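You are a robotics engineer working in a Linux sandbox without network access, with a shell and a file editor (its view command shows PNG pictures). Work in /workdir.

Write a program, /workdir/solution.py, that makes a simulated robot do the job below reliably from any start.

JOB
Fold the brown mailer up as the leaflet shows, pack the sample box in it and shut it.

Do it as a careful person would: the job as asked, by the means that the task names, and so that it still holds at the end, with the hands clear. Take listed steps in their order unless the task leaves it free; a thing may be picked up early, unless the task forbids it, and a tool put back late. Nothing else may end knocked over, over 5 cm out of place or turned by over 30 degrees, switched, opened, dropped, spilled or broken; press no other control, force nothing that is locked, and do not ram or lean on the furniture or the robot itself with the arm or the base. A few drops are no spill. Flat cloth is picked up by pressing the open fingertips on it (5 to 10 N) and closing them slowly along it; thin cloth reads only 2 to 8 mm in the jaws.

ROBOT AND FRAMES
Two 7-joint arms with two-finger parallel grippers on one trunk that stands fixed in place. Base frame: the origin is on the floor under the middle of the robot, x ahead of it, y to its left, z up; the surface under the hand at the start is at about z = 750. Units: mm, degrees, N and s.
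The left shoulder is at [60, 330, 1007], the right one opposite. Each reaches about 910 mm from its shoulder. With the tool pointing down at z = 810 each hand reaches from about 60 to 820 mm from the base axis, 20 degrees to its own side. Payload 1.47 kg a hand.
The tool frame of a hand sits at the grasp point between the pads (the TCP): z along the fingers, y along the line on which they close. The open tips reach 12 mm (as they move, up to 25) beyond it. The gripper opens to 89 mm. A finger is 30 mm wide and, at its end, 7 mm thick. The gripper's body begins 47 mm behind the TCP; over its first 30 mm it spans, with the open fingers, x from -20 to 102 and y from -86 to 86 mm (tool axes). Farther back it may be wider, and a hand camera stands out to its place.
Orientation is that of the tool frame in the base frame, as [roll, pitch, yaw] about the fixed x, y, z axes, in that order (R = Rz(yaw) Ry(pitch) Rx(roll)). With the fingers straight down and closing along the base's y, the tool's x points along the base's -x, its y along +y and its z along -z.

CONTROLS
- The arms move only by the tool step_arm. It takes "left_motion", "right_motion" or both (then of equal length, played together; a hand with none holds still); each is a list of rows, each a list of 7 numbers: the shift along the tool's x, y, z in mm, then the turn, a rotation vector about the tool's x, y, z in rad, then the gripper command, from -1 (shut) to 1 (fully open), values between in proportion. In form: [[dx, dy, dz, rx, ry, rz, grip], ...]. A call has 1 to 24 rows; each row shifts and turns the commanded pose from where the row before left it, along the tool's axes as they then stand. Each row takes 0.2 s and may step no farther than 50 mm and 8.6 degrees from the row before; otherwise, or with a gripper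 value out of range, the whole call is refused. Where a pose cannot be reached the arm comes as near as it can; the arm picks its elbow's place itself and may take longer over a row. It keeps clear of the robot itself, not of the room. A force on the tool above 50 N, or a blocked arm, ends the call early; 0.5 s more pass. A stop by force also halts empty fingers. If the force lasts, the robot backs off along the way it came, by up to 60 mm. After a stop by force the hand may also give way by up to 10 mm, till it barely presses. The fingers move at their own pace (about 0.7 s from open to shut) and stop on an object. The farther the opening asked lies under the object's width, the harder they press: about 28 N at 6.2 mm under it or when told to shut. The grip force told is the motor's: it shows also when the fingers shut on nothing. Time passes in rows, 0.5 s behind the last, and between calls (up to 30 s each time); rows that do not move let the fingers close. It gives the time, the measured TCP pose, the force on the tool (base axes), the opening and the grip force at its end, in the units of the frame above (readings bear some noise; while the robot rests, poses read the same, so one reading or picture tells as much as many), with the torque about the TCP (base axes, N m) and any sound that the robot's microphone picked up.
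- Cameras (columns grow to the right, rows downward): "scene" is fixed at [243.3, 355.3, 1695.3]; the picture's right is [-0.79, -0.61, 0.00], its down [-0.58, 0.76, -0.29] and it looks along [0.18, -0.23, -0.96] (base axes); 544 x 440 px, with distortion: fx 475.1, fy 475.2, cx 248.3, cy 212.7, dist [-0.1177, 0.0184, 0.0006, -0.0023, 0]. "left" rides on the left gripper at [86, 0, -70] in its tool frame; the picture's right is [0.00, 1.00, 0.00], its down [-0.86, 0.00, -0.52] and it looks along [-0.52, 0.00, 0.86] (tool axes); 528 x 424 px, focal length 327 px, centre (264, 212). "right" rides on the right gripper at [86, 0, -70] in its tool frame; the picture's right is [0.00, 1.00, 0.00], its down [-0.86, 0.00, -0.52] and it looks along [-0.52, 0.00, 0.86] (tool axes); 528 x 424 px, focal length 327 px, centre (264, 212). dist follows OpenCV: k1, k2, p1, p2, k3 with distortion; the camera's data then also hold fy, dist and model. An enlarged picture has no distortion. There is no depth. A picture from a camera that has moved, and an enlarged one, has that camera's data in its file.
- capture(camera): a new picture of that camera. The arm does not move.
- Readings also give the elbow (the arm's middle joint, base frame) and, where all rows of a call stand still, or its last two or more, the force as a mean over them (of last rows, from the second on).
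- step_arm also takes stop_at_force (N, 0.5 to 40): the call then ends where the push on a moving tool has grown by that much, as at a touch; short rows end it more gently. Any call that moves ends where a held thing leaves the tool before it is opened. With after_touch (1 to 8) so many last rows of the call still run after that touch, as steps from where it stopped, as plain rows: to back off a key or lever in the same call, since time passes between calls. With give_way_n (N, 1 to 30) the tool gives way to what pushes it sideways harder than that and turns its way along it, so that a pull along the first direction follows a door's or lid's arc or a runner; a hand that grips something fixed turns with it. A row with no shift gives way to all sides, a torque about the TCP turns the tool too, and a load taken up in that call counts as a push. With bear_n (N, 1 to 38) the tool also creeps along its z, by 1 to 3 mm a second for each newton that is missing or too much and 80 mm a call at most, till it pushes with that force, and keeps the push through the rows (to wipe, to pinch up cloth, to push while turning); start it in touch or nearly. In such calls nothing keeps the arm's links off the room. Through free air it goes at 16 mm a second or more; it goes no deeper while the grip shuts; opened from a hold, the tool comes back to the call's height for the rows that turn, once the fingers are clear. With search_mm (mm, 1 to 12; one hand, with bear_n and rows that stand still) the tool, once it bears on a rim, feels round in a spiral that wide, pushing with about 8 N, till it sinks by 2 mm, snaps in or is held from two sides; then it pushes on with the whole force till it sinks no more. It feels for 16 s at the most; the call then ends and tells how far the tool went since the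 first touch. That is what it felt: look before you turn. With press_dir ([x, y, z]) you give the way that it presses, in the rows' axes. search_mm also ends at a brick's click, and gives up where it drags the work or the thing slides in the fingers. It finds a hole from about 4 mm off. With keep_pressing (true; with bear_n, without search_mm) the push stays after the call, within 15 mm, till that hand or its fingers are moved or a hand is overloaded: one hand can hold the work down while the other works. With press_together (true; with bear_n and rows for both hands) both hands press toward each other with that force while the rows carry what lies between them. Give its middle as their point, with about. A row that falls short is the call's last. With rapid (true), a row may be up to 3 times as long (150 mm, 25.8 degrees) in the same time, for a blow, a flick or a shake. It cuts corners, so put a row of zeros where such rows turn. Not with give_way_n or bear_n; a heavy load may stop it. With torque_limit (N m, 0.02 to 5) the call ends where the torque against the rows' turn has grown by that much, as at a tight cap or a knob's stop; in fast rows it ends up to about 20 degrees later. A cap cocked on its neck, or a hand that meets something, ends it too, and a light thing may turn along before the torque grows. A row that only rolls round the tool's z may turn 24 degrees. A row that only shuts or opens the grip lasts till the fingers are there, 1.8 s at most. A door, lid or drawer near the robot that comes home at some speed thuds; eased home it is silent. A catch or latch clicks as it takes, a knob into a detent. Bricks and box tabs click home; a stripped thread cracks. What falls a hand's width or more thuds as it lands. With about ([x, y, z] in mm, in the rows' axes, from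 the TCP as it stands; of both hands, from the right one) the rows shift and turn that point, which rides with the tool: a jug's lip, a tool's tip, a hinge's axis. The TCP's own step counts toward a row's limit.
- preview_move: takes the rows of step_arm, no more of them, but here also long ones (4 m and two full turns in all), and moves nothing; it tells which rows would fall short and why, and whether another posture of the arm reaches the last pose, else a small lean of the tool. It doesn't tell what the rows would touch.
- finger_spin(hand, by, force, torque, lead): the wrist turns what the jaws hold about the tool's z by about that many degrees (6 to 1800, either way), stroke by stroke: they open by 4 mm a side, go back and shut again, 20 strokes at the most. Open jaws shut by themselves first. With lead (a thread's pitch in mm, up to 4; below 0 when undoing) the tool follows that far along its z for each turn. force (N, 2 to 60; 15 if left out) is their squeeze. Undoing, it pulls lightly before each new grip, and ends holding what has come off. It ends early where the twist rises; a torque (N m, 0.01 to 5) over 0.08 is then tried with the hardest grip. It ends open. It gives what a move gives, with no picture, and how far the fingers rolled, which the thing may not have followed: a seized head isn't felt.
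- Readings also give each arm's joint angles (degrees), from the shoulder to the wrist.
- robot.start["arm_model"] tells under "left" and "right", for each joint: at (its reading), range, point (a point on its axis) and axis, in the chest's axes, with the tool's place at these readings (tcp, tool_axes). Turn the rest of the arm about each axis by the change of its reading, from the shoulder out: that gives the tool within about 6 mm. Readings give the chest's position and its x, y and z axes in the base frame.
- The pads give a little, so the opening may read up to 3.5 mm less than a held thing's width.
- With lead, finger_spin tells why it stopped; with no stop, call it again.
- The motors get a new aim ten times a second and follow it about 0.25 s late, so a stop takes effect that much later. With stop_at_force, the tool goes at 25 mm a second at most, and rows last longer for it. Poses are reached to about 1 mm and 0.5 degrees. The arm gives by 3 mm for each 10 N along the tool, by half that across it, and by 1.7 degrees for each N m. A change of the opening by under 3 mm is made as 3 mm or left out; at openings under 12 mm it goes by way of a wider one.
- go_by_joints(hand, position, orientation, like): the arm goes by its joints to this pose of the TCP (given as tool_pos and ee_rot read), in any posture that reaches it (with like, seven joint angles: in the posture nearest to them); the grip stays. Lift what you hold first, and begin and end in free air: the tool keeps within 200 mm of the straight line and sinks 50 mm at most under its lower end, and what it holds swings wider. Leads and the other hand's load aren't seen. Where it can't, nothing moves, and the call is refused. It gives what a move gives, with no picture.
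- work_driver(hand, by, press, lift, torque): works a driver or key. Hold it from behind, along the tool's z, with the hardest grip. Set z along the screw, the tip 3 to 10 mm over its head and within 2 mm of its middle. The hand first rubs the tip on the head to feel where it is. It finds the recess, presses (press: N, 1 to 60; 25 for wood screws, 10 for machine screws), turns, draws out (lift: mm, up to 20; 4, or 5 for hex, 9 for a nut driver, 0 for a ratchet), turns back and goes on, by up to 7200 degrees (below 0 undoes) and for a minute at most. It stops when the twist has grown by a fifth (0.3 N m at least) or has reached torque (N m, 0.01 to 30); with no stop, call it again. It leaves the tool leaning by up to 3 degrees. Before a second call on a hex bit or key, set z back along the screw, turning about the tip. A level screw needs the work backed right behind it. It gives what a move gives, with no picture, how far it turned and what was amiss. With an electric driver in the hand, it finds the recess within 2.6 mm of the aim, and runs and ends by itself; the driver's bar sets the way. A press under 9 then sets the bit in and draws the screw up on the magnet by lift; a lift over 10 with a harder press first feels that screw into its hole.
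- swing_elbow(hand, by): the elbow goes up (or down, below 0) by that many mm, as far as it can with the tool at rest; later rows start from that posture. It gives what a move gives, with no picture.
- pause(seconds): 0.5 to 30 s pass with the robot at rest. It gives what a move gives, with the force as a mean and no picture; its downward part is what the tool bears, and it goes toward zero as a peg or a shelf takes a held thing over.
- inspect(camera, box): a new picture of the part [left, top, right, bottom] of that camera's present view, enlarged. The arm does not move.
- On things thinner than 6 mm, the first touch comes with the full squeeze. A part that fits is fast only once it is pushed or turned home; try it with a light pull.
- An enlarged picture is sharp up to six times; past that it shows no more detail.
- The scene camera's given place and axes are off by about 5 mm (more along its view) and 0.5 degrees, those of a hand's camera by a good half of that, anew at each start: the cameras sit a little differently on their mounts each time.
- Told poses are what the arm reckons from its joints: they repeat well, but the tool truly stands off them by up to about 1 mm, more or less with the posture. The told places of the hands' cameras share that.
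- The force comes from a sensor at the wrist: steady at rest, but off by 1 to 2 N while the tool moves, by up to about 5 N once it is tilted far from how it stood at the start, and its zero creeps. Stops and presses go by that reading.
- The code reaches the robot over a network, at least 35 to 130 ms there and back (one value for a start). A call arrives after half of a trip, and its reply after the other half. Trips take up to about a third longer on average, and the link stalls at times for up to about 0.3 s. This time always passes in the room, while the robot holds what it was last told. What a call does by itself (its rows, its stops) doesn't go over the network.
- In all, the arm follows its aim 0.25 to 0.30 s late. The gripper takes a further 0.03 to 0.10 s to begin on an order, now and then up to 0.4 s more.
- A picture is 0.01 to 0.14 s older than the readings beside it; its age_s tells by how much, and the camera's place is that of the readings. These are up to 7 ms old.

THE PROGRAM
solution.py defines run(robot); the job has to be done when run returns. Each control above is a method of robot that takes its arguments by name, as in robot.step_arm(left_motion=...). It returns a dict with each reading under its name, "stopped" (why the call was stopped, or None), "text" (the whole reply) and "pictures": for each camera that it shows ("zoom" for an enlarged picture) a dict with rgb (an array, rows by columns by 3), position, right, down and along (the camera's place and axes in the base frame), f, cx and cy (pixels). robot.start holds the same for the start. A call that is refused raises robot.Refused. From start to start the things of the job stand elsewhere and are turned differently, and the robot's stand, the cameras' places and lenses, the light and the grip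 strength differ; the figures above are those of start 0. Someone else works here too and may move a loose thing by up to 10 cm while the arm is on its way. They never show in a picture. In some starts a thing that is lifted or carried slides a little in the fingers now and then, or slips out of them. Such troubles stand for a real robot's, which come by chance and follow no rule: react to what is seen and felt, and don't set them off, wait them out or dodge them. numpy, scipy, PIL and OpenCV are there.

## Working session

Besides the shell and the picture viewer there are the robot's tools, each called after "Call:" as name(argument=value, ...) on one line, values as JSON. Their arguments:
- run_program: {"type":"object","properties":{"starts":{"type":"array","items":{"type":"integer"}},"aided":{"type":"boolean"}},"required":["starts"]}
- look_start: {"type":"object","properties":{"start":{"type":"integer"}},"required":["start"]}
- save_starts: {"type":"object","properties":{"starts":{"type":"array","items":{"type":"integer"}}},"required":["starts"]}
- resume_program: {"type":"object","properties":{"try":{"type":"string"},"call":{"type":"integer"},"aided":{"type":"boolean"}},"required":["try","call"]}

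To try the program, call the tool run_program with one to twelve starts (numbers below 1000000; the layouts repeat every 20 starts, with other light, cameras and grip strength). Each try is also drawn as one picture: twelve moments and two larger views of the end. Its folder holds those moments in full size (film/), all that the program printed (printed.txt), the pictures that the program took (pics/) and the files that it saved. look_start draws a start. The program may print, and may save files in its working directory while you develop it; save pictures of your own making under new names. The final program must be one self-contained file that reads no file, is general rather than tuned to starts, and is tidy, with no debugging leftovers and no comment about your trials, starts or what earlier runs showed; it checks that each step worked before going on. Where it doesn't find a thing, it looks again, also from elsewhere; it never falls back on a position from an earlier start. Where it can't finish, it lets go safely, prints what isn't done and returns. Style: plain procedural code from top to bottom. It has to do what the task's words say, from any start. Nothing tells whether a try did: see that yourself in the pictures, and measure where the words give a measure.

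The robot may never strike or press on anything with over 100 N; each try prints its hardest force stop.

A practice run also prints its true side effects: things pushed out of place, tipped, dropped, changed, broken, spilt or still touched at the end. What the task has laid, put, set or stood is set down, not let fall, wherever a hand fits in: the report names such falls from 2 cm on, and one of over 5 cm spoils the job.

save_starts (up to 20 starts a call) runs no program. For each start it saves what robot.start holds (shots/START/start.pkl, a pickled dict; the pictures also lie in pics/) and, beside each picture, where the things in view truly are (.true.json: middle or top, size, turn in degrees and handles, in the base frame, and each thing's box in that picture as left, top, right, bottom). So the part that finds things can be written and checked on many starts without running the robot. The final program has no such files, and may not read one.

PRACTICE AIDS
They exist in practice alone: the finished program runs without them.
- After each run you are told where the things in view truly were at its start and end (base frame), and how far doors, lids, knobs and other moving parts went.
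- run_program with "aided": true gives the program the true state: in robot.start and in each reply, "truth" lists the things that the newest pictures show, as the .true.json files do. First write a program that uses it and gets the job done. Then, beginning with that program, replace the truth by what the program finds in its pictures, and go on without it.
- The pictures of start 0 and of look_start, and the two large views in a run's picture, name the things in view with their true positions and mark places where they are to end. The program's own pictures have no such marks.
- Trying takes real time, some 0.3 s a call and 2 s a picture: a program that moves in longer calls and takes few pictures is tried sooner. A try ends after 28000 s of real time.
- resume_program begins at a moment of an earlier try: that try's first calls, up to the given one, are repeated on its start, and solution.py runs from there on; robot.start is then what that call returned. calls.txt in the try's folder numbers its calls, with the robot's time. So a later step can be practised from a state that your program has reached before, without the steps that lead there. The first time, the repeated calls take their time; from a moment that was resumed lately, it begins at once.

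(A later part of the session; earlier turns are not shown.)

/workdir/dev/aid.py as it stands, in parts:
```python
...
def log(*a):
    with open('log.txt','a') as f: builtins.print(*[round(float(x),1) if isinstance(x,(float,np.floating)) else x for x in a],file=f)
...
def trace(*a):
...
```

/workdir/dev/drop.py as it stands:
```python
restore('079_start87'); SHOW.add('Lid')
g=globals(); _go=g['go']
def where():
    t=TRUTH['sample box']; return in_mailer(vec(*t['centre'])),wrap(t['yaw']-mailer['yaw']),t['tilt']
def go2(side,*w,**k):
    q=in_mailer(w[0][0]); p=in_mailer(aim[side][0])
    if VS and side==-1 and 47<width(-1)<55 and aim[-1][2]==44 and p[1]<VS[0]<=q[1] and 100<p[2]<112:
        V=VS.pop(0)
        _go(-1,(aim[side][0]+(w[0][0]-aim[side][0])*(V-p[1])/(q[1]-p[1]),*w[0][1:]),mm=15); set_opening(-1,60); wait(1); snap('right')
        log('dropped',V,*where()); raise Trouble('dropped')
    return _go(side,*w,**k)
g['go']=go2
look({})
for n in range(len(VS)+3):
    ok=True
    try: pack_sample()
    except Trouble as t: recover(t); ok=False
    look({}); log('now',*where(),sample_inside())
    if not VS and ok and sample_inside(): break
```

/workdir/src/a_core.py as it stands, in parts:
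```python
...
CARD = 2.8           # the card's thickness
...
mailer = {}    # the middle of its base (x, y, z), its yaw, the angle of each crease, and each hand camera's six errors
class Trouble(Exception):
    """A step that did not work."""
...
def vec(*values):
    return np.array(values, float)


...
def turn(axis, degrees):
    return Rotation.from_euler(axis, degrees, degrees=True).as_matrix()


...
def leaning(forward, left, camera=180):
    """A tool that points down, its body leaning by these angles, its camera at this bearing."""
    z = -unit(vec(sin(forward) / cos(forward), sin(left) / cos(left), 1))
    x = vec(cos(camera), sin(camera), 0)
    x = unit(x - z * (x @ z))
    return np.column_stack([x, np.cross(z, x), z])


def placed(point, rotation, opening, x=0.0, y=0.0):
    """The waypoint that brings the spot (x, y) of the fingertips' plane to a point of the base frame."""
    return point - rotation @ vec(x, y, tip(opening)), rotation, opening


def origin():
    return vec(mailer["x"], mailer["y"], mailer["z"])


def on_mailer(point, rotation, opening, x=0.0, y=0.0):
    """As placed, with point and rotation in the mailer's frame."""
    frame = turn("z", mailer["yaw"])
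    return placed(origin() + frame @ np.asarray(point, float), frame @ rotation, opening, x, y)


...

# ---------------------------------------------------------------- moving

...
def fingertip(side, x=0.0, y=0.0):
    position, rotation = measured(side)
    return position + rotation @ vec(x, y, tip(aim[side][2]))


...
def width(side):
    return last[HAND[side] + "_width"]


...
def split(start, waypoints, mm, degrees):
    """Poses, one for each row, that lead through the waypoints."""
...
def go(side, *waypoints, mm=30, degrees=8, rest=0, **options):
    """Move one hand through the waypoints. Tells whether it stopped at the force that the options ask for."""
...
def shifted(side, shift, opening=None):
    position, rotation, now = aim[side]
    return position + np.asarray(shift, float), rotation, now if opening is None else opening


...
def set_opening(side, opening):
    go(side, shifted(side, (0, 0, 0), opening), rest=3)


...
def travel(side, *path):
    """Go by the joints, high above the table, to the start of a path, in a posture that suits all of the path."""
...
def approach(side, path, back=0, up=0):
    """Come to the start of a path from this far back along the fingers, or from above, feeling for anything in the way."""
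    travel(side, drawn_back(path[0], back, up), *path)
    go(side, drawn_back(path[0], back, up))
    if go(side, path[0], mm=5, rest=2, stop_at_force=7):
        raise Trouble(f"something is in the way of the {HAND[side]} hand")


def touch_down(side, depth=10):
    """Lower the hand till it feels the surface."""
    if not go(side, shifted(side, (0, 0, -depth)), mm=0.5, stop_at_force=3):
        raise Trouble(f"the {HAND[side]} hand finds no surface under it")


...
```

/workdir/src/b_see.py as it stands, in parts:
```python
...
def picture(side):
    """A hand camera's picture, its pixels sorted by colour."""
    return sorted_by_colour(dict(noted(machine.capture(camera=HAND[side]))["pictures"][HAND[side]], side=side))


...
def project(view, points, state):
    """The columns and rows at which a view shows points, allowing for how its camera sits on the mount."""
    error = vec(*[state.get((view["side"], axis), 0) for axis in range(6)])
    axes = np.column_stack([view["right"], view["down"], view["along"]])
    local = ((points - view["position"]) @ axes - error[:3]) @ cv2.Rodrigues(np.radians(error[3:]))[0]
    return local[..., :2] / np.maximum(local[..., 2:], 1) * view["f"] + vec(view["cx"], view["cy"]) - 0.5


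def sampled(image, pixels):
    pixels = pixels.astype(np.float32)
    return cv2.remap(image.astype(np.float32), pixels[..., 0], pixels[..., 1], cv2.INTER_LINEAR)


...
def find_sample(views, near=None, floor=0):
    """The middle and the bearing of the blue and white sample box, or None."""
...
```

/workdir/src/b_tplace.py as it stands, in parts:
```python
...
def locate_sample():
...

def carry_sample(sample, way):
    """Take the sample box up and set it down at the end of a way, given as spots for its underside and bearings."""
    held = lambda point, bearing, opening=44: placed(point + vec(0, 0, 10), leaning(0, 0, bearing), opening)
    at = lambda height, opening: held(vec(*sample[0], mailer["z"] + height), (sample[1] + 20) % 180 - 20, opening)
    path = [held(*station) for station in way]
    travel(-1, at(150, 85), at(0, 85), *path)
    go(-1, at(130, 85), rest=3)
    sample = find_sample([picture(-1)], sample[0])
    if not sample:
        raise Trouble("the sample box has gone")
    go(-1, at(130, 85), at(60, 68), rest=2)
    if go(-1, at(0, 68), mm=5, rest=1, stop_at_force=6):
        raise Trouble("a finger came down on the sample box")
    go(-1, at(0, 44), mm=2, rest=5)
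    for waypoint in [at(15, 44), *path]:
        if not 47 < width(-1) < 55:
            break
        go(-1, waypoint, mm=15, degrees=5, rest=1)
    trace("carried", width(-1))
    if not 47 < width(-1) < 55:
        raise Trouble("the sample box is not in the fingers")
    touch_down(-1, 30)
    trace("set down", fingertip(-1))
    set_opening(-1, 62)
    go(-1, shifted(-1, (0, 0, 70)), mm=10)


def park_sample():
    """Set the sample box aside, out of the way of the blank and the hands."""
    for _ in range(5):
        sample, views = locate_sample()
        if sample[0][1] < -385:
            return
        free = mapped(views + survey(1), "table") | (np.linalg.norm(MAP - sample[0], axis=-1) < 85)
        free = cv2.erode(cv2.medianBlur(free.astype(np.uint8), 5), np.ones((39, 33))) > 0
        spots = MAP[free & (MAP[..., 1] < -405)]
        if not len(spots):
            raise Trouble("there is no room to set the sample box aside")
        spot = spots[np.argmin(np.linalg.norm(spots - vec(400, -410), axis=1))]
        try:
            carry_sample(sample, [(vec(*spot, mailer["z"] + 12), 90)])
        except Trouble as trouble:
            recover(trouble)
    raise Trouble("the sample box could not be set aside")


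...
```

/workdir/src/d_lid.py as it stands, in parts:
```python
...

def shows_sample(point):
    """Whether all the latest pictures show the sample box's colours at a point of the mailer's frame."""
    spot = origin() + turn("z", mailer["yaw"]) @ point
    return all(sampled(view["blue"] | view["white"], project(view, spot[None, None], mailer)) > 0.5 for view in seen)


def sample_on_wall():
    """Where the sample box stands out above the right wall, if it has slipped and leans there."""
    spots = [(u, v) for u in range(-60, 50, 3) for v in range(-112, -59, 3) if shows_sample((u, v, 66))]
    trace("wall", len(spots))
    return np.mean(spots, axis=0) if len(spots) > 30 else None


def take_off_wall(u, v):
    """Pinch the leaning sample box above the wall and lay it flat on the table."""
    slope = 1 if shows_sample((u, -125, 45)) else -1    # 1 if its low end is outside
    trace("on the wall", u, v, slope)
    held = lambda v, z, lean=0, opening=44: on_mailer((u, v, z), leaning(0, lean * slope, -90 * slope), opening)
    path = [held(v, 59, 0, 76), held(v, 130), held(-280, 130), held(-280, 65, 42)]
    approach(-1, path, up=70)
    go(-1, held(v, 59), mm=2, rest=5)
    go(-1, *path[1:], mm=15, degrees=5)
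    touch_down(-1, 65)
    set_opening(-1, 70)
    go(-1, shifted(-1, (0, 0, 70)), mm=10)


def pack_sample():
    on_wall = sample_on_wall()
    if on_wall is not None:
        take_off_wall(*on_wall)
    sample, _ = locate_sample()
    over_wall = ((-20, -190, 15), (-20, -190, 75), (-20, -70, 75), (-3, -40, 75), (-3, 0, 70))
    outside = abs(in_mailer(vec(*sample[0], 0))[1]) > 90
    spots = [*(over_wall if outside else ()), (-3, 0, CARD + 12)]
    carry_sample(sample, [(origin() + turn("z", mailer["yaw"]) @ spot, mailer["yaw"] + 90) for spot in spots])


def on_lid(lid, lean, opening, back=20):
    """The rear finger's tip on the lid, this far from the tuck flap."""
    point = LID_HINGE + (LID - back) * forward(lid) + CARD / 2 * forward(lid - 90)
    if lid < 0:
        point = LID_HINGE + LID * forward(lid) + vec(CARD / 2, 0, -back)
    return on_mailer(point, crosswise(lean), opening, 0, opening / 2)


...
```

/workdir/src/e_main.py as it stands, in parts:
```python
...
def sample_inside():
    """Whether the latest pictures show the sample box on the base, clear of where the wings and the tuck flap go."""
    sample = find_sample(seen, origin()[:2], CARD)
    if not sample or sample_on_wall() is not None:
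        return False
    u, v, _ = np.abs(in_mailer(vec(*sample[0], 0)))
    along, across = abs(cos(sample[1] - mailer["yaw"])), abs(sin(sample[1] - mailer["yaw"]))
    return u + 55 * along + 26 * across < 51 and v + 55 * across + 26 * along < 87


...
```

```bash
cd /workdir && cat $(ls -d runs/* | tail -1)/log.txt | sed 's/ d-\?[0-9]*,[^|]*|/ /; s/F=.*//; s/\([0-9]\.[0-9]\)[0-9]*/\1/g' | grep -v look | cut -c1-130
```

```text
restored 1258.3 1258.3
1259s wall 0 Lid=-37|L0.2,-0.8,1.1
1265s samples [(239.1, array([ 402.7, -415.8]), 92.7)] Lid=-37|
1272s samples [(220.0, array([ 398., -418.]), 90.0)] Lid=-37|
dropped -148 [ -11.4 -146.1   40.7] -93.9 33
1290s recover dropped Lid=-37|
1300s samples [(274.4, array([ 447.9, -138.4]), 79.6)] Lid=-37|L0.4,-0.8,1.4
1300s wall 118 Lid=-37|L0.4,-0.8,1.4
now [ -11.  -146.4   40.7] -93.9 33 False
1300s wall 118 Lid=-37|L0.4,-0.8,1.4
1300s on the wall -8.1 -104.4 1 Lid=-37|L0.4,-0.8,1.4
1364s samples [(239.5, array([ 447.5, -329. ]), 93.3)] Lid=-37|
1370s samples [(232.0, array([ 444., -332.]), 90.0)] Lid=-37|
dropped -95 [-21.5 -75.8  54.7] -89.9 54
1388s recover dropped Lid=-37|
1398s samples [] Lid=-37|L0.2,-0.6,1.3
now [-21.5 -75.5  54.7] -89.9 54 False
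1398s wall 313 Lid=-37|L0.2,-0.6,1.3
1398s on the wall -18.4 -85.8 -1 Lid=-37|L0.2,-0.6,1.3
1451s samples [(235.8, array([ 432.5, -270.3]), 93.3)] Lid=-37|
1457s samples [(231.0, array([ 431.1, -274.1]), 93.5)] Lid=-37|
dropped -56 [-14.  -45.9  42.7] -89.9 31
1475s recover dropped Lid=-37|
1486s samples [(251.2, array([443.8, -33.1]), 98.9)] Lid=-37|L0.4,-0.5,1.6
1486s wall 250 Lid=-37|L0.4,-0.5,1.6
now [-14.1 -46.   42.7] -89.9 31 False
1486s wall 250 Lid=-37|L0.4,-0.5,1.6
1486s on the wall -12.6 -80.0 -1 Lid=-37|L0.4,-0.5,1.6
1543s samples [(232.0, array([ 438., -240.]), 90.0)] Lid=-37|
1549s samples [(232.0, array([ 436., -244.]), 90.0)] Lid=-37|
dropped -45 [ -7.5 -34.3  15.7] -88.9 0
1567s recover dropped Lid=-37|
1577s samples [(240.5, array([436.9, -35.9]), 93.8), (220.0, array([436., -26.]), 90.0)] Lid=-37|L0.4,-0.2,1.6
1577s wall 0 Lid=-37|L0.4,-0.2,1.6
now [-11.  -33.   15.7] -90.1 0 True
1577s wall 0 Lid=-37|L0.4,-0.2,1.6
1583s samples [(238.5, array([440.5, -36.4]), 94.0), (225.9, array([436.6, -26.7]), 94.0)] Lid=-37|R0.1,0.5,0.6
1589s samples [(233.8, array([431.4, -40.7]), 93.8)] Lid=-37|
1593s recover a finger came down on the sample box Lid=-37|R0.0,-0.1,1.8
1603s samples [(241.3, array([436.1, -35.8]), 94.0), (220.0, array([436., -26.]), 90.0)] Lid=-37|L0.5,-0.1,1.5
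1603s wall 0 Lid=-37|L0.5,-0.1,1.5
now [-10.  -32.9  15.7] -90.1 0 True
1603s wall 0 Lid=-37|L0.5,-0.1,1.5
1609s samples [(238.2, array([440.1, -35.7]), 94.0), (224.0, array([436., -28.]), 90.0)] Lid=-37|R-0.5,-0.1,0.7
1615s samples [(234.4, array([429.9, -40.5]), 93.8)] Lid=-37|
1619s recover a finger came down on the sample box Lid=-36|R0.2,0.3,1.4
1630s samples [(240.0, array([436., -36.]), 90.0), (220.5, array([435.4, -25. ]), 94.7)] Lid=-36|L0.6,-0.3,1.5
1630s wall 0 Lid=-36|L0.6,-0.3,1.5
now [-10.3 -32.6  15.7] -90.0 0 True
1630s wall 0 Lid=-36|L0.6,-0.3,1.5
1636s samples [(237.3, array([439.3, -36.2]), 94.0), (227.5, array([435.7, -27. ]), 93.5)] Lid=-36|L0.6,0.1,0.5
1641s samples [(233.8, array([430.1, -41.1]), 93.8)] Lid=-36|
1645s recover a finger came down on the sample box Lid=-36|R-0.3,-0.1,1.6
1656s samples [(240.2, array([435.7, -35.9]), 94.3), (220.8, array([434.8, -24.9]), 93.5)] Lid=-36|L0.6,-0.4,1.5
1656s wall 0 Lid=-36|L0.6,-0.4,1.5
now [-10.1 -32.9  15.7] -90.0 0 True
1656s wall 0 Lid=-36|L0.6,-0.4,1.5
1662s samples [(237.9, array([439.6, -36.2]), 94.0), (227.1, array([435.4, -27.3]), 94.0)] Lid=-36|
1668s samples [(234.0, array([430.2, -40.9]), 93.5)] Lid=-36|
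1672s recover a finger came down on the sample box Lid=-36|R-0.1,0.1,1.8
1682s samples [(241.0, array([436.1, -35.7]), 93.5), (220.0, array([436., -26.]), 90.0)] Lid=-36|L0.6,-0.4,1.6
1682s wall 1 Lid=-36|L0.6,-0.4,1.6
now [-10.3 -32.6  15.7] -90.0 0 True
```

```bash
cd /workdir && python - <<'E'
import glob,re,numpy as np
n=0
for f in sorted(glob.glob('runs/0[67]*/log.txt')):
    L=open(f).read().split('\n')
    for i,l in enumerate(L):
        if (' carried ' in l or 'came down on the sample' in l or 'has gone' in l):
            S=[x for x in L[max(0,i-6):i] if ' samples ' in x]
            P=[[np.array(m.split(','),float) for m in re.findall(r'array\(\[([^\]]*)\]',x)] for x in S]
            if len(P)>=2 and P[-1] and P[-2]:
                d=min(np.linalg.norm(P[-1][0]-q) for q in P[-2]); n+=1
                if d>9 or 'carried 5' not in l: print(f[5:-8],l[:40].split(' d')[0],'survey',P[-2],'close',P[-1],round(d))
            else: print(f[5:-8],l[:40],P)
print(n)
E
for r in 061_start27 063_start51 070_start62 070_start78 069_start57; do grep -m6 "samples\|carried\|left the" runs/$r/log.txt | sed 's/ d-\?[0-9]*,[^|]*|/ /; s/\([0-9]\.[0-9]\)[0-9]*/\1/g' | cut -c1-100; echo; done
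```

```text
061_start27 20s carried 44.0 survey [array([ 397.4, -196. ])] close [array([ 395.5, -199.6])] 4
063_start51 32s carried 43.9 survey [array([352.8, -28.6]), array([352.6, -23.3])] close [array([345.1, -26.5])] 8
063_start51 72s carried 51.2 survey [array([425.1,  13.1]), array([424.8,  19.5])] close [array([416.2,  15.3])] 9
063_start53 34s carried 51.2 survey [array([550.2, -64.4]), array([548.4, -63.2])] close [array([541. , -71.5])] 11
069_start57 32s carried 43.6 survey [array([ 575.2, -206.4])] close [array([ 570.9, -209.9])] 6
069_start59 1377s carried 44.1 survey [array([ 400., -408.])] close [array([ 400., -410.])] 2
070_start62 26s carried 43.7 survey [array([ 510.5, -224.7])] close [array([ 511.1, -227.2])] 3
070_start78 29s carried 44.4 survey [array([ 528., -150.]), array([ 523.1, -157.1])] close [array([ 522., -158.])] 1
073_start92 1278s recover the sample box has gone d1 [[array([ 380.3, -108.3])], [array([ 374. , -114.2])], []]
073_start92 1301s recover the sample box has gone d1 [[array([ 379.7, -108.4])], [array([ 373.4, -114.1])], []]
073_start92 1323s recover the sample box has gone d1 [[array([ 379.7, -108.4])], [array([ 373.6, -114.1])], []]
074_start73 38s carried 50.7 survey [array([549.7, -64.1]), array([547.2, -72.4])] close [array([539.5, -67.7])] 9
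079_start81 1257s carried 50.8 survey [array([ 406., -412.])] close [array([ 398., -418.])] 10
079_start83 32s carried 51.1 survey [array([ 402.5, -296.4])] close [array([ 397.8, -287.9])] 10
83
8s samples [(235.7, array([ 397.4, -196. ]), 138.0)] |
14s samples [(235.8, array([ 395.5, -199.6]), 138.3)] |
20s carried 44.0 |
29s samples [(235.0, array([ 361.5, -133. ]), 140.1)] |
35s samples [(235.5, array([ 360.4, -137.2]), 139.3)] |
47s carried 51.2 |

14s samples [(247.2, array([352.8, -28.6]), 15.9), (236.4, array([352.6, -23.3]), 16.9)] |
26s samples [(234.4, array([345.1, -26.5]), 16.6)] |
32s carried 43.9 |
45s samples [(246.5, array([425.1,  13.1]), 16.2), (241.7, array([424.8,  19.5]), 16.9)] |
57s samples [(236.0, array([416.2,  15.3]), 16.6)] |
72s carried 51.2 |

10s samples [(236.4, array([ 510.5, -224.7]), 159.4)] |
19s samples [(227.9, array([ 511.1, -227.2]), 159.4)] |
26s carried 43.7 |
36s samples [(238.9, array([ 555.5, -312.7]), 154.9)] |
46s samples [(228.7, array([ 556. , -314.7]), 155.5)] |
56s carried 50.9 |

13s samples [(236.0, array([ 528., -150.]), 90.0), (250.0, array([ 523.1, -157.1]), 87.2)] |
23s samples [(220.0, array([ 522., -158.]), 90.0)] |
29s carried 44.4 |
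41s samples [(274.3, array([ 612.6, -139.1]), 86.1), (263.4, array([ 606.6, -133.2]), 86.4)] |
52s samples [(231.9, array([ 606.5, -135.3]), 85.9)] |
64s carried 51.1 |R-0.4,0.1,-0.7

8s samples [(246.8, array([ 575.2, -206.4]), 26.5)] |
19s samples [(230.1, array([ 570.9, -209.9]), 28.0)] |
  ! stopped in row 5 (right hand): the held thing left the tool; the commanded pose is now the measu
32s carried 43.6 |
42s samples [(249.2, array([ 562.9, -220.7]), 32.7)] |
52s samples [(231.0, array([ 559.6, -224.8]), 32.4)] |
```

```bash
cd /workdir && python - <<'E'
p='src/b_tplace.py'; s=open(p).read()
old=s[s.index('def carry_sample'):s.index('def park_sample')]
new='''def with_sample(point, bearing, opening=44):
    """The waypoint at which the middle of the held sample box's underside is at a point; its opening may be a wider one."""
    return *placed(point + vec(0, 0, 10), leaning(0, 0, bearing), 44)[:2], opening


def reach_sample(sample, path):
    """Bring the open fingers round the sample box on the table, after a closer look at it."""
    at = lambda height: with_sample(vec(*sample[0], mailer["z"] + height), (sample[1] + 20) % 180 - 20, 85)
    travel(-1, at(140), at(0), *path)
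    go(-1, at(120), rest=3)
    sample = find_sample([picture(-1)], sample[0])
    if not sample:
        raise Trouble("the sample box has gone")
    go(-1, at(120), at(20))
    if go(-1, at(0), mm=5, rest=1, stop_at_force=6):
        raise Trouble("a finger came down on the sample box")


def carry_sample(path):
    """Grip the sample box that lies between the fingers, carry it along a path and set it down."""
    gripped = lambda: 47 < width(-1) < 55
    set_opening(-1, 44)
    for waypoint in [shifted(-1, (0, 0, 15)), *path]:
        if gripped():
            go(-1, waypoint, mm=15, degrees=5, rest=1)
    trace("carried", width(-1))
    if not gripped():
        raise Trouble("the sample box is not in the fingers")
    touch_down(-1, 65)
    trace("set down", fingertip(-1))
    set_opening(-1, 62)
    go(-1, shifted(-1, (0, 0, 70)), mm=10)


'''
s=s.replace(old,new)
s=s.replace('''        try:
            carry_sample(sample, [(vec(*spot, mailer["z"] + 12), 90)])
''','''        path = [with_sample(vec(*spot, mailer["z"] + 12), 90)]
        try:
            reach_sample(sample, path)
            carry_sample(path)
''')
open(p,'w').write(s)

p='src/d_lid.py'; s=open(p).read()
old=s[s.index('def shows_sample'):s.index('def on_lid')]
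new='''def shows_sample(point):
    """Whether all the latest pictures show the sample box's colours at a point of the mailer's frame."""
    return all(sampled(view["blue"] | view["white"], project(view, from_mailer(point)[None, None], mailer)) > 0.5 for view in seen)


def sample_on_wall():
    """Where the sample box stands out above the right wall, if it has slipped and leans there."""
    spots = [(u, v) for u in range(-60, 50, 3) for v in range(-112, -59, 3) if shows_sample((u, v, 66))]
    trace("wall", len(spots))
    return tuple(np.mean(spots, axis=0)) if len(spots) > 30 else None


def take_off_wall(u, v):
    """Pinch the leaning sample box above the wall and lay it flat on the table."""
    slope = 1 if shows_sample((u, -125, 45)) else -1    # 1 if its low end is outside
    trace("on the wall", u, v, slope)
    held = lambda v, z, lean=0: on_mailer((u, v, z), leaning(0, lean * slope, -90 * slope), 44)
    path = [held(v, 130), held(-280, 130), held(-280, 65, 42)]
    approach(-1, [(*held(v, 59)[:2], 76), *path], up=70)
    carry_sample(path)


def pack_sample():
    on_wall = sample_on_wall()
    if on_wall:
        take_off_wall(*on_wall)
    sample, _ = locate_sample()
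    held = lambda point, opening=44: with_sample(from_mailer(point), mailer["yaw"] + 90, opening)
    path = [held(point) for point in ((-20, -190, 15), (-20, -190, 75), (-20, -70, 75), (-2, -55, 75), (-2, 0, 70), (-2, 0, CARD + 12))]
    v = in_mailer(vec(*sample[0], 0))[1]
    if abs(v) > 90:
        reach_sample(sample, path)
    else:    # it has slipped into the mailer, where the fingers have room only half way between the walls
        path = path[-1:]
        approach(-1, [held((-3, v, CARD + 3), 72), *path], up=70)
    carry_sample(path)


'''
open(p,'w').write(s.replace(old,new))

p='src/e_main.py'; s=open(p).read()
s=s.replace("or sample_on_wall() is not None:","or sample_on_wall():")
open(p,'w').write(s)

p='src/a_core.py'; s=open(p).read()
old=s[s.index('def on_mailer'):s.index('# ---------------------------------------------------------------- moving')]
new='''def from_mailer(point):
    return origin() + turn("z", mailer["yaw"]) @ point


def in_mailer(point):
    return turn("z", mailer["yaw"]).T @ (point - origin())


def on_mailer(point, rotation, opening, x=0.0, y=0.0):
    """As placed, with point and rotation in the mailer's frame."""
    return placed(from_mailer(point), turn("z", mailer["yaw"]) @ rotation, opening, x, y)


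'''
open(p,'w').write(s.replace(old,new))
E
(echo "VS=[-110,-46,-43,-30,-5]"; cat dev/drop.py) | dev/mk
```

```text
(no output)
```

Call:
resume_program(try="079_start87", call=572, aided=true)

```text
start 87: the program ran to its end; ended at 1656 s after 250 calls; force stops 0; side effects: none; picture: runs/083_start87/film.png
truly, at the start (base frame, mm): brown mailer middle [503.0, 19.0, 751.0], turned -44.0 degrees; sample box middle [392.0, -195.0, 763.0], turned -42.0 degrees; brown mailer inside top [506.0, 22.0, 753.0], turned -44.0 degrees; brown mailer left back ear middle [475.0, 161.0, 751.0], turned to 0.0 degrees (shut 90.0, open 0.0); brown mailer left wall top middle [393.0, 128.0, 751.0], turned to 0.0 degrees (shut 90.0, open 0.0); brown mailer left outer wall middle [414.0, 107.0, 751.0], turned to -0.0 degrees (shut 90.0, open 0.0); brown mailer left inner wall middle [372.0, 148.0, 751.0], turned to 0.0 degrees (shut 90.0, open 0.0); brown mailer left lid wing middle [544.0, 212.0, 751.0], turned to 0.0 degrees (shut 90.0, open 0.0); brown mailer left front ear middle [361.0, 45.0, 751.0], turned to -0.0 degrees (shut 90.0, open 0.0); brown mailer back wall middle [562.0, 79.0, 751.0], turned to -0.0 degrees (shut 90.0, open 0.0); brown mailer lid middle [619.0, 137.0, 751.0], turned to -0.0 degrees (shut 90.0, open 0.0); brown mailer right front ear middle [532.0, -123.0, 751.0], turned to -0.0 degrees (shut 90.0, open 0.0); brown mailer front wall middle [445.0, -40.0, 751.0], turned to 0.0 degrees (shut 90.0, open 0.0); brown mailer tuck flap middle [673.0, 192.0, 751.0], turned to -0.0 degrees (shut 90.0, open 0.0); brown mailer right outer wall middle [593.0, -68.0, 751.0], turned to -0.0 degrees (shut 90.0, open 0.0); brown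 mailer right wall top middle [614.0, -89.0, 751.0], turned to 0.0 degrees (shut 90.0, open 0.0)
truly, at the end (base frame, mm): brown mailer middle [439.0, -1.0, 751.0], turned -87.0 degrees; sample box middle [437.0, -6.0, 766.0], turned -87.0 degrees; brown mailer inside top [443.0, -1.0, 753.0], turned -87.0 degrees; brown mailer left lid wing middle [511.0, 88.0, 861.0], turned to 94.8 degrees (shut 90.0, open 0.0); brown mailer right lid wing middle [518.0, -84.0, 861.0], turned to 90.5 degrees (shut 90.0, open 0.0); brown mailer left wall top middle [435.0, 94.0, 805.0], turned to 87.1 degrees (shut 90.0, open 0.0); brown mailer right wall top middle [444.0, -96.0, 805.0], turned to 87.9 degrees (shut 90.0, open 0.0); brown mailer tuck flap middle [552.0, 4.0, 913.0], turned to 62.1 degrees (shut 90.0, open 0.0); brown mailer left outer wall middle [435.0, 98.0, 778.0], turned to 89.5 degrees (shut 90.0, open 0.0); brown mailer right outer wall middle [444.0, -99.0, 778.0], turned to 89.5 degrees (shut 90.0, open 0.0); brown mailer left inner wall middle [435.0, 90.0, 779.0], turned to 92.1 degrees (shut 90.0, open 0.0); brown mailer right inner wall middle [444.0, -92.0, 779.0], turned to 91.3 degrees (shut 90.0, open 0.0); brown mailer lid middle [529.0, 3.0, 848.0], turned to -36.6 degrees (shut 90.0, open 0.0); brown mailer front wall middle [383.0, -3.0, 778.0], turned to 90.1 degrees (shut 90.0, open 0.0); brown mailer back wall middle [496.0, 2.0, 778.0], turned to 89.7 degrees (shut 90.0, open 0.0)
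truly, parts that move: brown mailer left back ear turns from 90 (shut) to 0 (open) degrees: 0 at the start, 0 to 0 on the way, 0 at the end; brown mailer left wall top turns from 90 (shut) to 0 (open) degrees: 0 at the start, 0 to 87.1 on the way, 87.1 at the end; brown mailer left outer wall turns from 90 (shut) to 0 (open) degrees: -0 at the start, -0 to 89.5 on the way, 89.5 at the end; brown mailer left inner wall turns from 90 (shut) to 0 (open) degrees: 0 at the start, 0 to 92.1 on the way, 92.1 at the end; brown mailer left lid wing turns from 90 (shut) to 0 (open) degrees: 0 at the start, 0 to 94.8 on the way, 94.8 at the end; brown mailer left front ear turns from 90 (shut) to 0 (open) degrees: -0 at the start, -0 to -0 on the way, -0 at the end; brown mailer back wall turns from 90 (shut) to 0 (open) degrees: -0 at the start, -0 to 89.8 on the way, 89.7 at the end; brown mailer lid turns from 90 (shut) to 0 (open) degrees: -0 at the start, -37.1 to -0 on the way, -36.6 at the end
Trouble: dropped
Trouble: dropped
Trouble: dropped
```

```bash
cd /workdir && cat $(ls -d runs/* | tail -1)/log.txt | sed 's/ d-\?[0-9]*,[^|]*|/ /; s/F=.*//; s/\([0-9]\.[0-9]\)[0-9]*/\1/g' | grep -v "look\|samples\|wall [0-9]" | cut -c1-130
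```

```text
restored 1258.3 1258.3
dropped -110 [ -19.9 -115.6   53.7] -90.9 59
1287s recover dropped Lid=-37|
now [ -19.3 -116.4   53.7] -90.8 59 False
1299s on the wall -16.1 -103.8 1 Lid=-37|L0.4,-0.8,1.1
1322s carried 50.9 Lid=-37|L0.1,-0.8,1.2
1342s set down [ 436.4 -284.8  773.5] Lid=-37|L0.1,-0.5,1.2 R-0.2,0.8,0.3
dropped -46 [ -1.5 -37.1  39.7] -89.8 28
1380s recover dropped Lid=-37|
now [ -1.7 -37.   39.7] -89.9 28 False
1410s carried 51.3 Lid=-37|L0.4,-0.4,1.4
1434s set down [ 453.  -275.   765.2] Lid=-37|L0.4,-0.5,1.2
dropped -43 [ -0.6 -34.1  15.7] -90.9 0
1469s recover dropped Lid=-37|
now [ -0.4 -33.4  15.7] -90.9 0 True
1499s carried 50.9 Lid=-37|
1504s set down [436.7  -0.4 767.2] Lid=-37|R-0.3,-0.2,0.8
now [-2.4 -9.5 15.7] -89.9 0 True
1534s carried 50.9 Lid=-37|
1538s set down [437.   -0.3 767.3] Lid=-37|
now [-2.2 -5.4 15.7] -89.9 0 True
1570s carried 51.3 Lid=-37|
1575s set down [437.1   0.4 766.5] Lid=-37|R-0.6,0.5,0.2
now [-2.  -4.2 15.7] -89.9 0 True
1605s carried 50.9 Lid=-37|
1610s set down [437.2  -0.1 767.6] Lid=-37|
now [-2.  -5.3 15.7] -89.9 0 True
1640s carried 50.9 Lid=-37|L0.7,0.0,0.4
1644s set down [436.9  -0.2 766.8] Lid=-37|R-0.4,0.5,0.7
now [-2.1 -5.3 15.7] -89.9 0 True
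```

```bash
cd /workdir && grep "look" runs/083_start87/log.txt | sed 's/ d.*lG/ lG/; s/rO.*rG/rG/'; grep look runs/082_start87/log.txt | sed 's/ d.*lG/ lG/; s/rO.*rG/rG/' | tail -8; cat dev/coll.py | head -40
```

```text
1259s look01 500 lG=96/95 rG=100/98
1299s look02 455 lG=96/95 rG=100/98
1390s look03 480 lG=96/95 rG=100/98
1480s look04 485 lG=96/95 rG=100/90
1515s look05 486 lG=96/95 rG=100/90
1551s look06 490 lG=96/95 rG=100/90
1586s look07 487 lG=96/95 rG=100/90
1621s look08 497 lG=96/95 rG=100/90
1656s look09 491 lG=96/95 rG=100/90
1300s look02 451 lG=96/95 rG=100/98
1398s look03 470 lG=96/95 rG=100/98
1486s look04 481 lG=96/95 rG=100/98
1577s look05 498 lG=96/95 rG=100/98
1603s look06 502 lG=96/95 rG=100/98
1630s look07 501 lG=96/95 rG=100/98
1656s look08 503 lG=96/95 rG=100/98
1682s look09 494 lG=96/95 rG=100/98
import sys; sys.path.insert(0,'/workdir/dev')
from lib import *
import builtins; print=builtins.print
def mir(p): return [(u,-v) for u,v in p][::-1]
def sym(p): return p+mir(p)
PAN={'base':(None,None,sym([(-56.5,98),(56.5,98)])),
 'F':('base',('u',-56.5,1),sym([(-109.7,95.5),(-56.5,95.5)])),
 'B':('base',('u',56.5,-1),sym([(56.5,95.5),(110,95.5)])),
 'Lid':('B',('u',110,-1),sym([(110,88),(219.5,88)])),
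 'T':('Lid',('u',219.5,-1),sym([(219.5,82.8),(245,82.8),(260,76),(266.7,60)]))}
ear=[(3.3,94.5),(3.3,143.7),(7.3,147.7),(35.5,147.7),(49.5,123),(51,94.5)]
for s,c in ((1,'l'),(-1,'r')):
    f=(lambda p:p) if s>0 else mir
    PAN[c+'FE']=('F',('v',94.5*s,s),f([(-56.5-a,v) for a,v in ear]))
    PAN[c+'BE']=('B',('v',94.5*s,s),f([(56.5+a,v) for a,v in ear]))
    PAN[c+'O']=('base',('v',98*s,s),f([(-58.2,98),(-58.2,151.5),(58.2,151.5),(58.2,98)]))
    PAN[c+'W']=(c+'O',('v',151.5*s,s),f([(-54.2,151.5),(-54.2,158),(54.2,158),(54.2,151.5)]))
    PAN[c+'I']=(c+'W',('v',158*s,s),f([(-54,158),(-51,209.7),(-40,212.7),(40,212.7),(51,209.7),(54,158)]))
    PAN[c+'G']=('Lid',('v',87*s,s),f([(112.5,87),(114,93),(124,109),(137,120),(159,131.3),(198,131.3),(213,87)]))
def frames(ang):
    F={}
    for k,(par,h,poly) in PAN.items():
        if par is None: F[k]=(A(0,0,0),np.eye(3)); continue
        t,R=F[par]; a=ang.get(k,0)*h[2]
        r=Ry(a) if h[0]=='u' else Rx(a); c=A(h[1],0,1.4) if h[0]=='u' else A(0,h[1],1.4)
        F[k]=(t+R@(c-r@c),R@r)
    return F
def boxpts(x,y,z,s=3):
    g=[np.linspace(a,b,max(2,int(abs(b-a)/s)+1)) for a,b in (x,y,z)]
    P=np.stack(np.meshgrid(*g,indexing='ij'),-1); m=np.ones(P.shape[:3],bool); m[1:-1,1:-1,1:-1]=False
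    return P[m]
def bar(a,b,r,hx):
    out=[]
    for t in np.linspace(0,1,12):
        c=a+(b-a)*t
        for th in np.linspace(0,2*np.pi,12,endpoint=False):
            for x in np.linspace(-hx,hx,7): out.append((x,c[0]+r*np.cos(th),c[1]+r*np.sin(th)))
    return np.array(out)
import functools
@functools.lru_cache(None)
```

```bash
cd /workdir && sed -i 's/(\*held(v, 59)\[:2\], 76)/(*held(v, 59)[:2], 68)/' src/d_lid.py && echo "do_job(r)" | dev/mk && cp -r src bak/src_084
```

```text
(no output)
```

Call:
run_program(starts=[88,89,90,91,93,94,95,96,97,98], aided=true)

```text
start 88: the program ran to its end; ended at 1483 s after 684 calls; force stops 0; side effects: none; picture: runs/084_start88/film.png
truly, at the start (base frame, mm): brown mailer middle [426.0, 170.0, 751.0], turned -138.0 degrees; sample box middle [314.0, -115.0, 763.0], turned -4.0 degrees; brown mailer inside top [428.0, 167.0, 753.0], turned -138.0 degrees; brown mailer right lid wing middle [459.0, -24.0, 751.0], turned to 0.0 degrees (shut 90.0, open 0.0); brown mailer right back ear middle [392.0, 29.0, 751.0], turned to 0.0 degrees (shut 90.0, open 0.0); brown mailer tuck flap middle [589.0, -9.0, 751.0], turned to -0.0 degrees (shut 90.0, open 0.0); brown mailer lid middle [537.0, 49.0, 751.0], turned to -0.0 degrees (shut 90.0, open 0.0); brown mailer left front ear middle [459.0, 311.0, 751.0], turned to -0.0 degrees (shut 90.0, open 0.0); brown mailer front wall middle [370.0, 231.0, 751.0], turned to 0.0 degrees (shut 90.0, open 0.0); brown mailer right inner wall middle [290.0, 46.0, 751.0], turned to 0.0 degrees (shut 90.0, open 0.0); brown mailer right wall top middle [311.0, 65.0, 751.0], turned to 0.0 degrees (shut 90.0, open 0.0); brown mailer back wall middle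 [482.0, 109.0, 751.0], turned to -0.0 degrees (shut 90.0, open 0.0); brown mailer right outer wall middle [333.0, 86.0, 751.0], turned to -0.0 degrees (shut 90.0, open 0.0); brown mailer left outer wall middle [518.0, 254.0, 751.0], turned to -0.0 degrees (shut 90.0, open 0.0); brown mailer left wall top middle [540.0, 274.0, 751.0], turned to 0.0 degrees (shut 90.0, open 0.0); brown mailer left inner wall middle [561.0, 294.0, 751.0], turned to 0.0 degrees (shut 90.0, open 0.0)
truly, at the end (base frame, mm): brown mailer left wall top middle [385.0, 96.0, 804.0], turned to 91.1 degrees (shut 90.0, open 0.0); brown mailer right wall top middle [382.0, -95.0, 804.0], turned to 92.9 degrees (shut 90.0, open 0.0); brown mailer left lid wing middle [385.0, 86.0, 783.0], turned to 95.6 degrees (shut 90.0, open 0.0); brown mailer left outer wall middle [385.0, 99.0, 778.0], turned to 89.5 degrees (shut 90.0, open 0.0); brown mailer right outer wall middle [382.0, -98.0, 778.0], turned to 89.5 degrees (shut 90.0, open 0.0); brown mailer right lid wing middle [382.0, -84.0, 783.0], turned to 96.4 degrees (shut 90.0, open 0.0); brown mailer left inner wall middle [385.0, 92.0, 778.0], turned to 88.1 degrees (shut 90.0, open 0.0); brown mailer right inner wall middle [382.0, -91.0, 778.0], turned to 86.4 degrees (shut 90.0, open 0.0); brown mailer lid middle [384.0, 1.0, 802.0], turned to 91.3 degrees (shut 90.0, open 0.0); brown mailer front wall middle [327.0, 1.0, 778.0], turned to 89.3 degrees (shut 90.0, open 0.0); brown mailer tuck flap middle [330.0, 1.0, 777.0], turned to 88.2 degrees (shut 90.0, open 0.0); brown mailer back wall middle [440.0, 0.0, 778.0], turned to 91.2 degrees (shut 90.0, open 0.0)
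truly, parts that move: brown mailer right lid wing turns from 90 (shut) to 0 (open) degrees: 0 at the start, 0 to 161 on the way, 96.4 at the end; brown mailer right back ear turns from 90 (shut) to 0 (open) degrees: 0 at the start, -66.9 to 158.7 on the way, 89.5 at the end; brown mailer tuck flap turns from 90 (shut) to 0 (open) degrees: -0 at the start, -0.4 to 112 on the way, 88.2 at the end; brown mailer lid turns from 90 (shut) to 0 (open) degrees: -0 at the start, -63.9 to 91.3 on the way, 91.3 at the end; brown mailer left front ear turns from 90 (shut) to 0 (open) degrees: -0 at the start, -64.5 to 161 on the way, 89.5 at the end; brown mailer front wall turns from 90 (shut) to 0 (open) degrees: 0 at the start, 0 to 156.4 on the way, 89.3 at the end; brown mailer right inner wall turns from 90 (shut) to 0 (open) degrees: 0 at the start, 0 to 108 on the way, 86.4 at the end; brown mailer right wall top turns from 90 (shut) to 0 (open) degrees: 0 at the start, -0.8 to 98.7 on the way, 92.9 at the end
Trouble: the right hand finds no way to its work: it found no way there; nothing moved
The mailer is folded, packed and shut.

start 89: the program ran to its end; ended at 1516 s after 686 calls; force stops 0; side effects: none; picture: runs/084_start89/film.png
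truly, at the start (base frame, mm): brown mailer middle [459.0, 78.0, 751.0], turned -111.0 degrees; sample box middle [510.0, -204.0, 763.0], turned 107.0 degrees; brown mailer inside top [463.0, 77.0, 753.0], turned -111.0 degrees; brown mailer left front ear middle [425.0, 219.0, 751.0], turned to -0.0 degrees (shut 90.0, open 0.0); brown mailer front wall middle [381.0, 107.0, 751.0], turned to 0.0 degrees (shut 90.0, open 0.0); brown mailer left outer wall middle [503.0, 195.0, 751.0], turned to -0.0 degrees (shut 90.0, open 0.0); brown mailer left wall top middle [513.0, 223.0, 751.0], turned to 0.0 degrees (shut 90.0, open 0.0); brown mailer left inner wall middle [524.0, 250.0, 751.0], turned to 0.0 degrees (shut 90.0, open 0.0); brown mailer left back ear middle [577.0, 161.0, 751.0], turned to 0.0 degrees (shut 90.0, open 0.0); brown mailer back wall middle [537.0, 49.0, 751.0], turned to -0.0 degrees (shut 90.0, open 0.0); brown mailer right front ear middle [340.0, -5.0, 751.0], turned to -0.0 degrees (shut 90.0, open 0.0); brown mailer right inner wall middle [394.0, -94.0, 751.0], turned to 0.0 degrees (shut 90.0, open 0.0); brown mailer right outer wall middle [415.0, -39.0, 751.0], turned to -0.0 degrees (shut 90.0, open 0.0); brown mailer right wall top middle [404.0, -67.0, 751.0], turned to 0.0 degrees (shut 90.0, open 0.0); brown mailer left lid wing middle [651.0, 119.0, 751.0], turned to 0.0 degrees (shut 90.0, open 0.0); brown mailer lid middle [613.0, 20.0, 751.0], turned to -0.0 degrees (shut 90.0, open 0.0)
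truly, at the end (base frame, mm): brown mailer right wall top middle [445.0, -97.0, 805.0], turned to 88.2 degrees (shut 90.0, open 0.0); brown mailer left wall top middle [437.0, 93.0, 805.0], turned to 89.0 degrees (shut 90.0, open 0.0); brown mailer right lid wing middle [444.0, -87.0, 783.0], turned to 96.4 degrees (shut 90.0, open 0.0); brown mailer right outer wall middle [445.0, -101.0, 778.0], turned to 89.5 degrees (shut 90.0, open 0.0); brown mailer left outer wall middle [437.0, 96.0, 778.0], turned to 89.5 degrees (shut 90.0, open 0.0); brown mailer left lid wing middle [437.0, 83.0, 783.0], turned to 94.4 degrees (shut 90.0, open 0.0); brown mailer right inner wall middle [444.0, -93.0, 779.0], turned to 91.1 degrees (shut 90.0, open 0.0); brown mailer left inner wall middle [437.0, 89.0, 779.0], turned to 90.3 degrees (shut 90.0, open 0.0); brown mailer lid middle [441.0, -2.0, 802.0], turned to 91.3 degrees (shut 90.0, open 0.0); brown mailer front wall middle [384.0, -4.0, 778.0], turned to 89.3 degrees (shut 90.0, open 0.0); brown mailer tuck flap middle [387.0, -4.0, 777.0], turned to 88.2 degrees (shut 90.0, open 0.0); brown mailer back wall middle [497.0, 0.0, 778.0], turned to 91.1 degrees (shut 90.0, open 0.0)
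truly, parts that move: brown mailer left front ear turns from 90 (shut) to 0 (open) degrees: -0 at the start, -53.9 to 165.2 on the way, 89.6 at the end; brown mailer front wall turns from 90 (shut) to 0 (open) degrees: 0 at the start, 0 to 153.4 on the way, 89.3 at the end; brown mailer left outer wall turns from 90 (shut) to 0 (open) degrees: -0 at the start, -0 to 90.7 on the way, 89.5 at the end; brown mailer left wall top turns from 90 (shut) to 0 (open) degrees: 0 at the start, -0.7 to 98.8 on the way, 89 at the end; brown mailer left inner wall turns from 90 (shut) to 0 (open) degrees: 0 at the start, 0 to 108.7 on the way, 90.3 at the end; brown mailer left back ear turns from 90 (shut) to 0 (open) degrees: 0 at the start, -63.4 to 160 on the way, 89.5 at the end; brown mailer back wall turns from 90 (shut) to 0 (open) degrees: -0 at the start, -0 to 157.5 on the way, 91.1 at the end; brown mailer right front ear turns from 90 (shut) to 0 (open) degrees: -0 at the start, -53.9 to 163 on the way, 89.5 at the end
The mailer is folded, packed and shut.

start 90: the program ran to its end; ended at 1495 s after 677 calls; force stops 0; side effects: none; picture: runs/084_start90/film.png
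truly, at the start (base frame, mm): brown mailer middle [356.0, 41.0, 751.0], turned -87.0 degrees; sample box middle [395.0, -272.0, 763.0], turned -69.0 degrees; brown mailer inside top [360.0, 41.0, 753.0], turned -87.0 degrees; brown mailer right inner wall middle [366.0, -143.0, 751.0], turned to 0.0 degrees (shut 90.0, open 0.0); brown mailer left outer wall middle [349.0, 166.0, 751.0], turned to -0.0 degrees (shut 90.0, open 0.0); brown mailer back wall middle [439.0, 45.0, 751.0], turned to -0.0 degrees (shut 90.0, open 0.0); brown mailer left back ear middle [431.0, 165.0, 751.0], turned to 0.0 degrees (shut 90.0, open 0.0); brown mailer left wall top middle [347.0, 196.0, 751.0], turned to 0.0 degrees (shut 90.0, open 0.0); brown mailer right wall top middle [364.0, -114.0, 751.0], turned to 0.0 degrees (shut 90.0, open 0.0); brown mailer front wall middle [273.0, 36.0, 751.0], turned to 0.0 degrees (shut 90.0, open 0.0); brown mailer left front ear middle [267.0, 156.0, 751.0], turned to -0.0 degrees (shut 90.0, open 0.0); brown mailer left inner wall middle [346.0, 225.0, 751.0], turned to 0.0 degrees (shut 90.0, open 0.0); brown mailer right back ear middle [444.0, -74.0, 751.0], turned to 0.0 degrees (shut 90.0, open 0.0); brown mailer lid middle [520.0, 50.0, 751.0], turned to -0.0 degrees (shut 90.0, open 0.0); brown mailer left lid wing middle [515.0, 156.0, 751.0], turned to 0.0 degrees (shut 90.0, open 0.0); brown mailer right outer wall middle [362.0, -84.0, 751.0], turned to -0.0 degrees (shut 90.0, open 0.0)
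truly, at the end (base frame, mm): brown mailer right wall top middle [428.0, -94.0, 805.0], turned to 87.7 degrees (shut 90.0, open 0.0); brown mailer left wall top middle [426.0, 97.0, 805.0], turned to 87.6 degrees (shut 90.0, open 0.0); brown mailer right outer wall middle [428.0, -97.0, 778.0], turned to 89.5 degrees (shut 90.0, open 0.0); brown mailer left outer wall middle [425.0, 100.0, 778.0], turned to 89.5 degrees (shut 90.0, open 0.0); brown mailer right lid wing middle [428.0, -83.0, 783.0], turned to 97.8 degrees (shut 90.0, open 0.0); brown mailer left lid wing middle [426.0, 87.0, 783.0], turned to 94.0 degrees (shut 90.0, open 0.0); brown mailer right inner wall middle [428.0, -90.0, 779.0], turned to 91.5 degrees (shut 90.0, open 0.0); brown mailer left inner wall middle [426.0, 93.0, 779.0], turned to 91.7 degrees (shut 90.0, open 0.0); brown mailer lid middle [427.0, 1.0, 802.0], turned to 91.3 degrees (shut 90.0, open 0.0); brown mailer front wall middle [370.0, 1.0, 778.0], turned to 89.4 degrees (shut 90.0, open 0.0); brown mailer tuck flap middle [373.0, 1.0, 777.0], turned to 88.2 degrees (shut 90.0, open 0.0); brown mailer back wall middle [483.0, 2.0, 778.0], turned to 91.1 degrees (shut 90.0, open 0.0)
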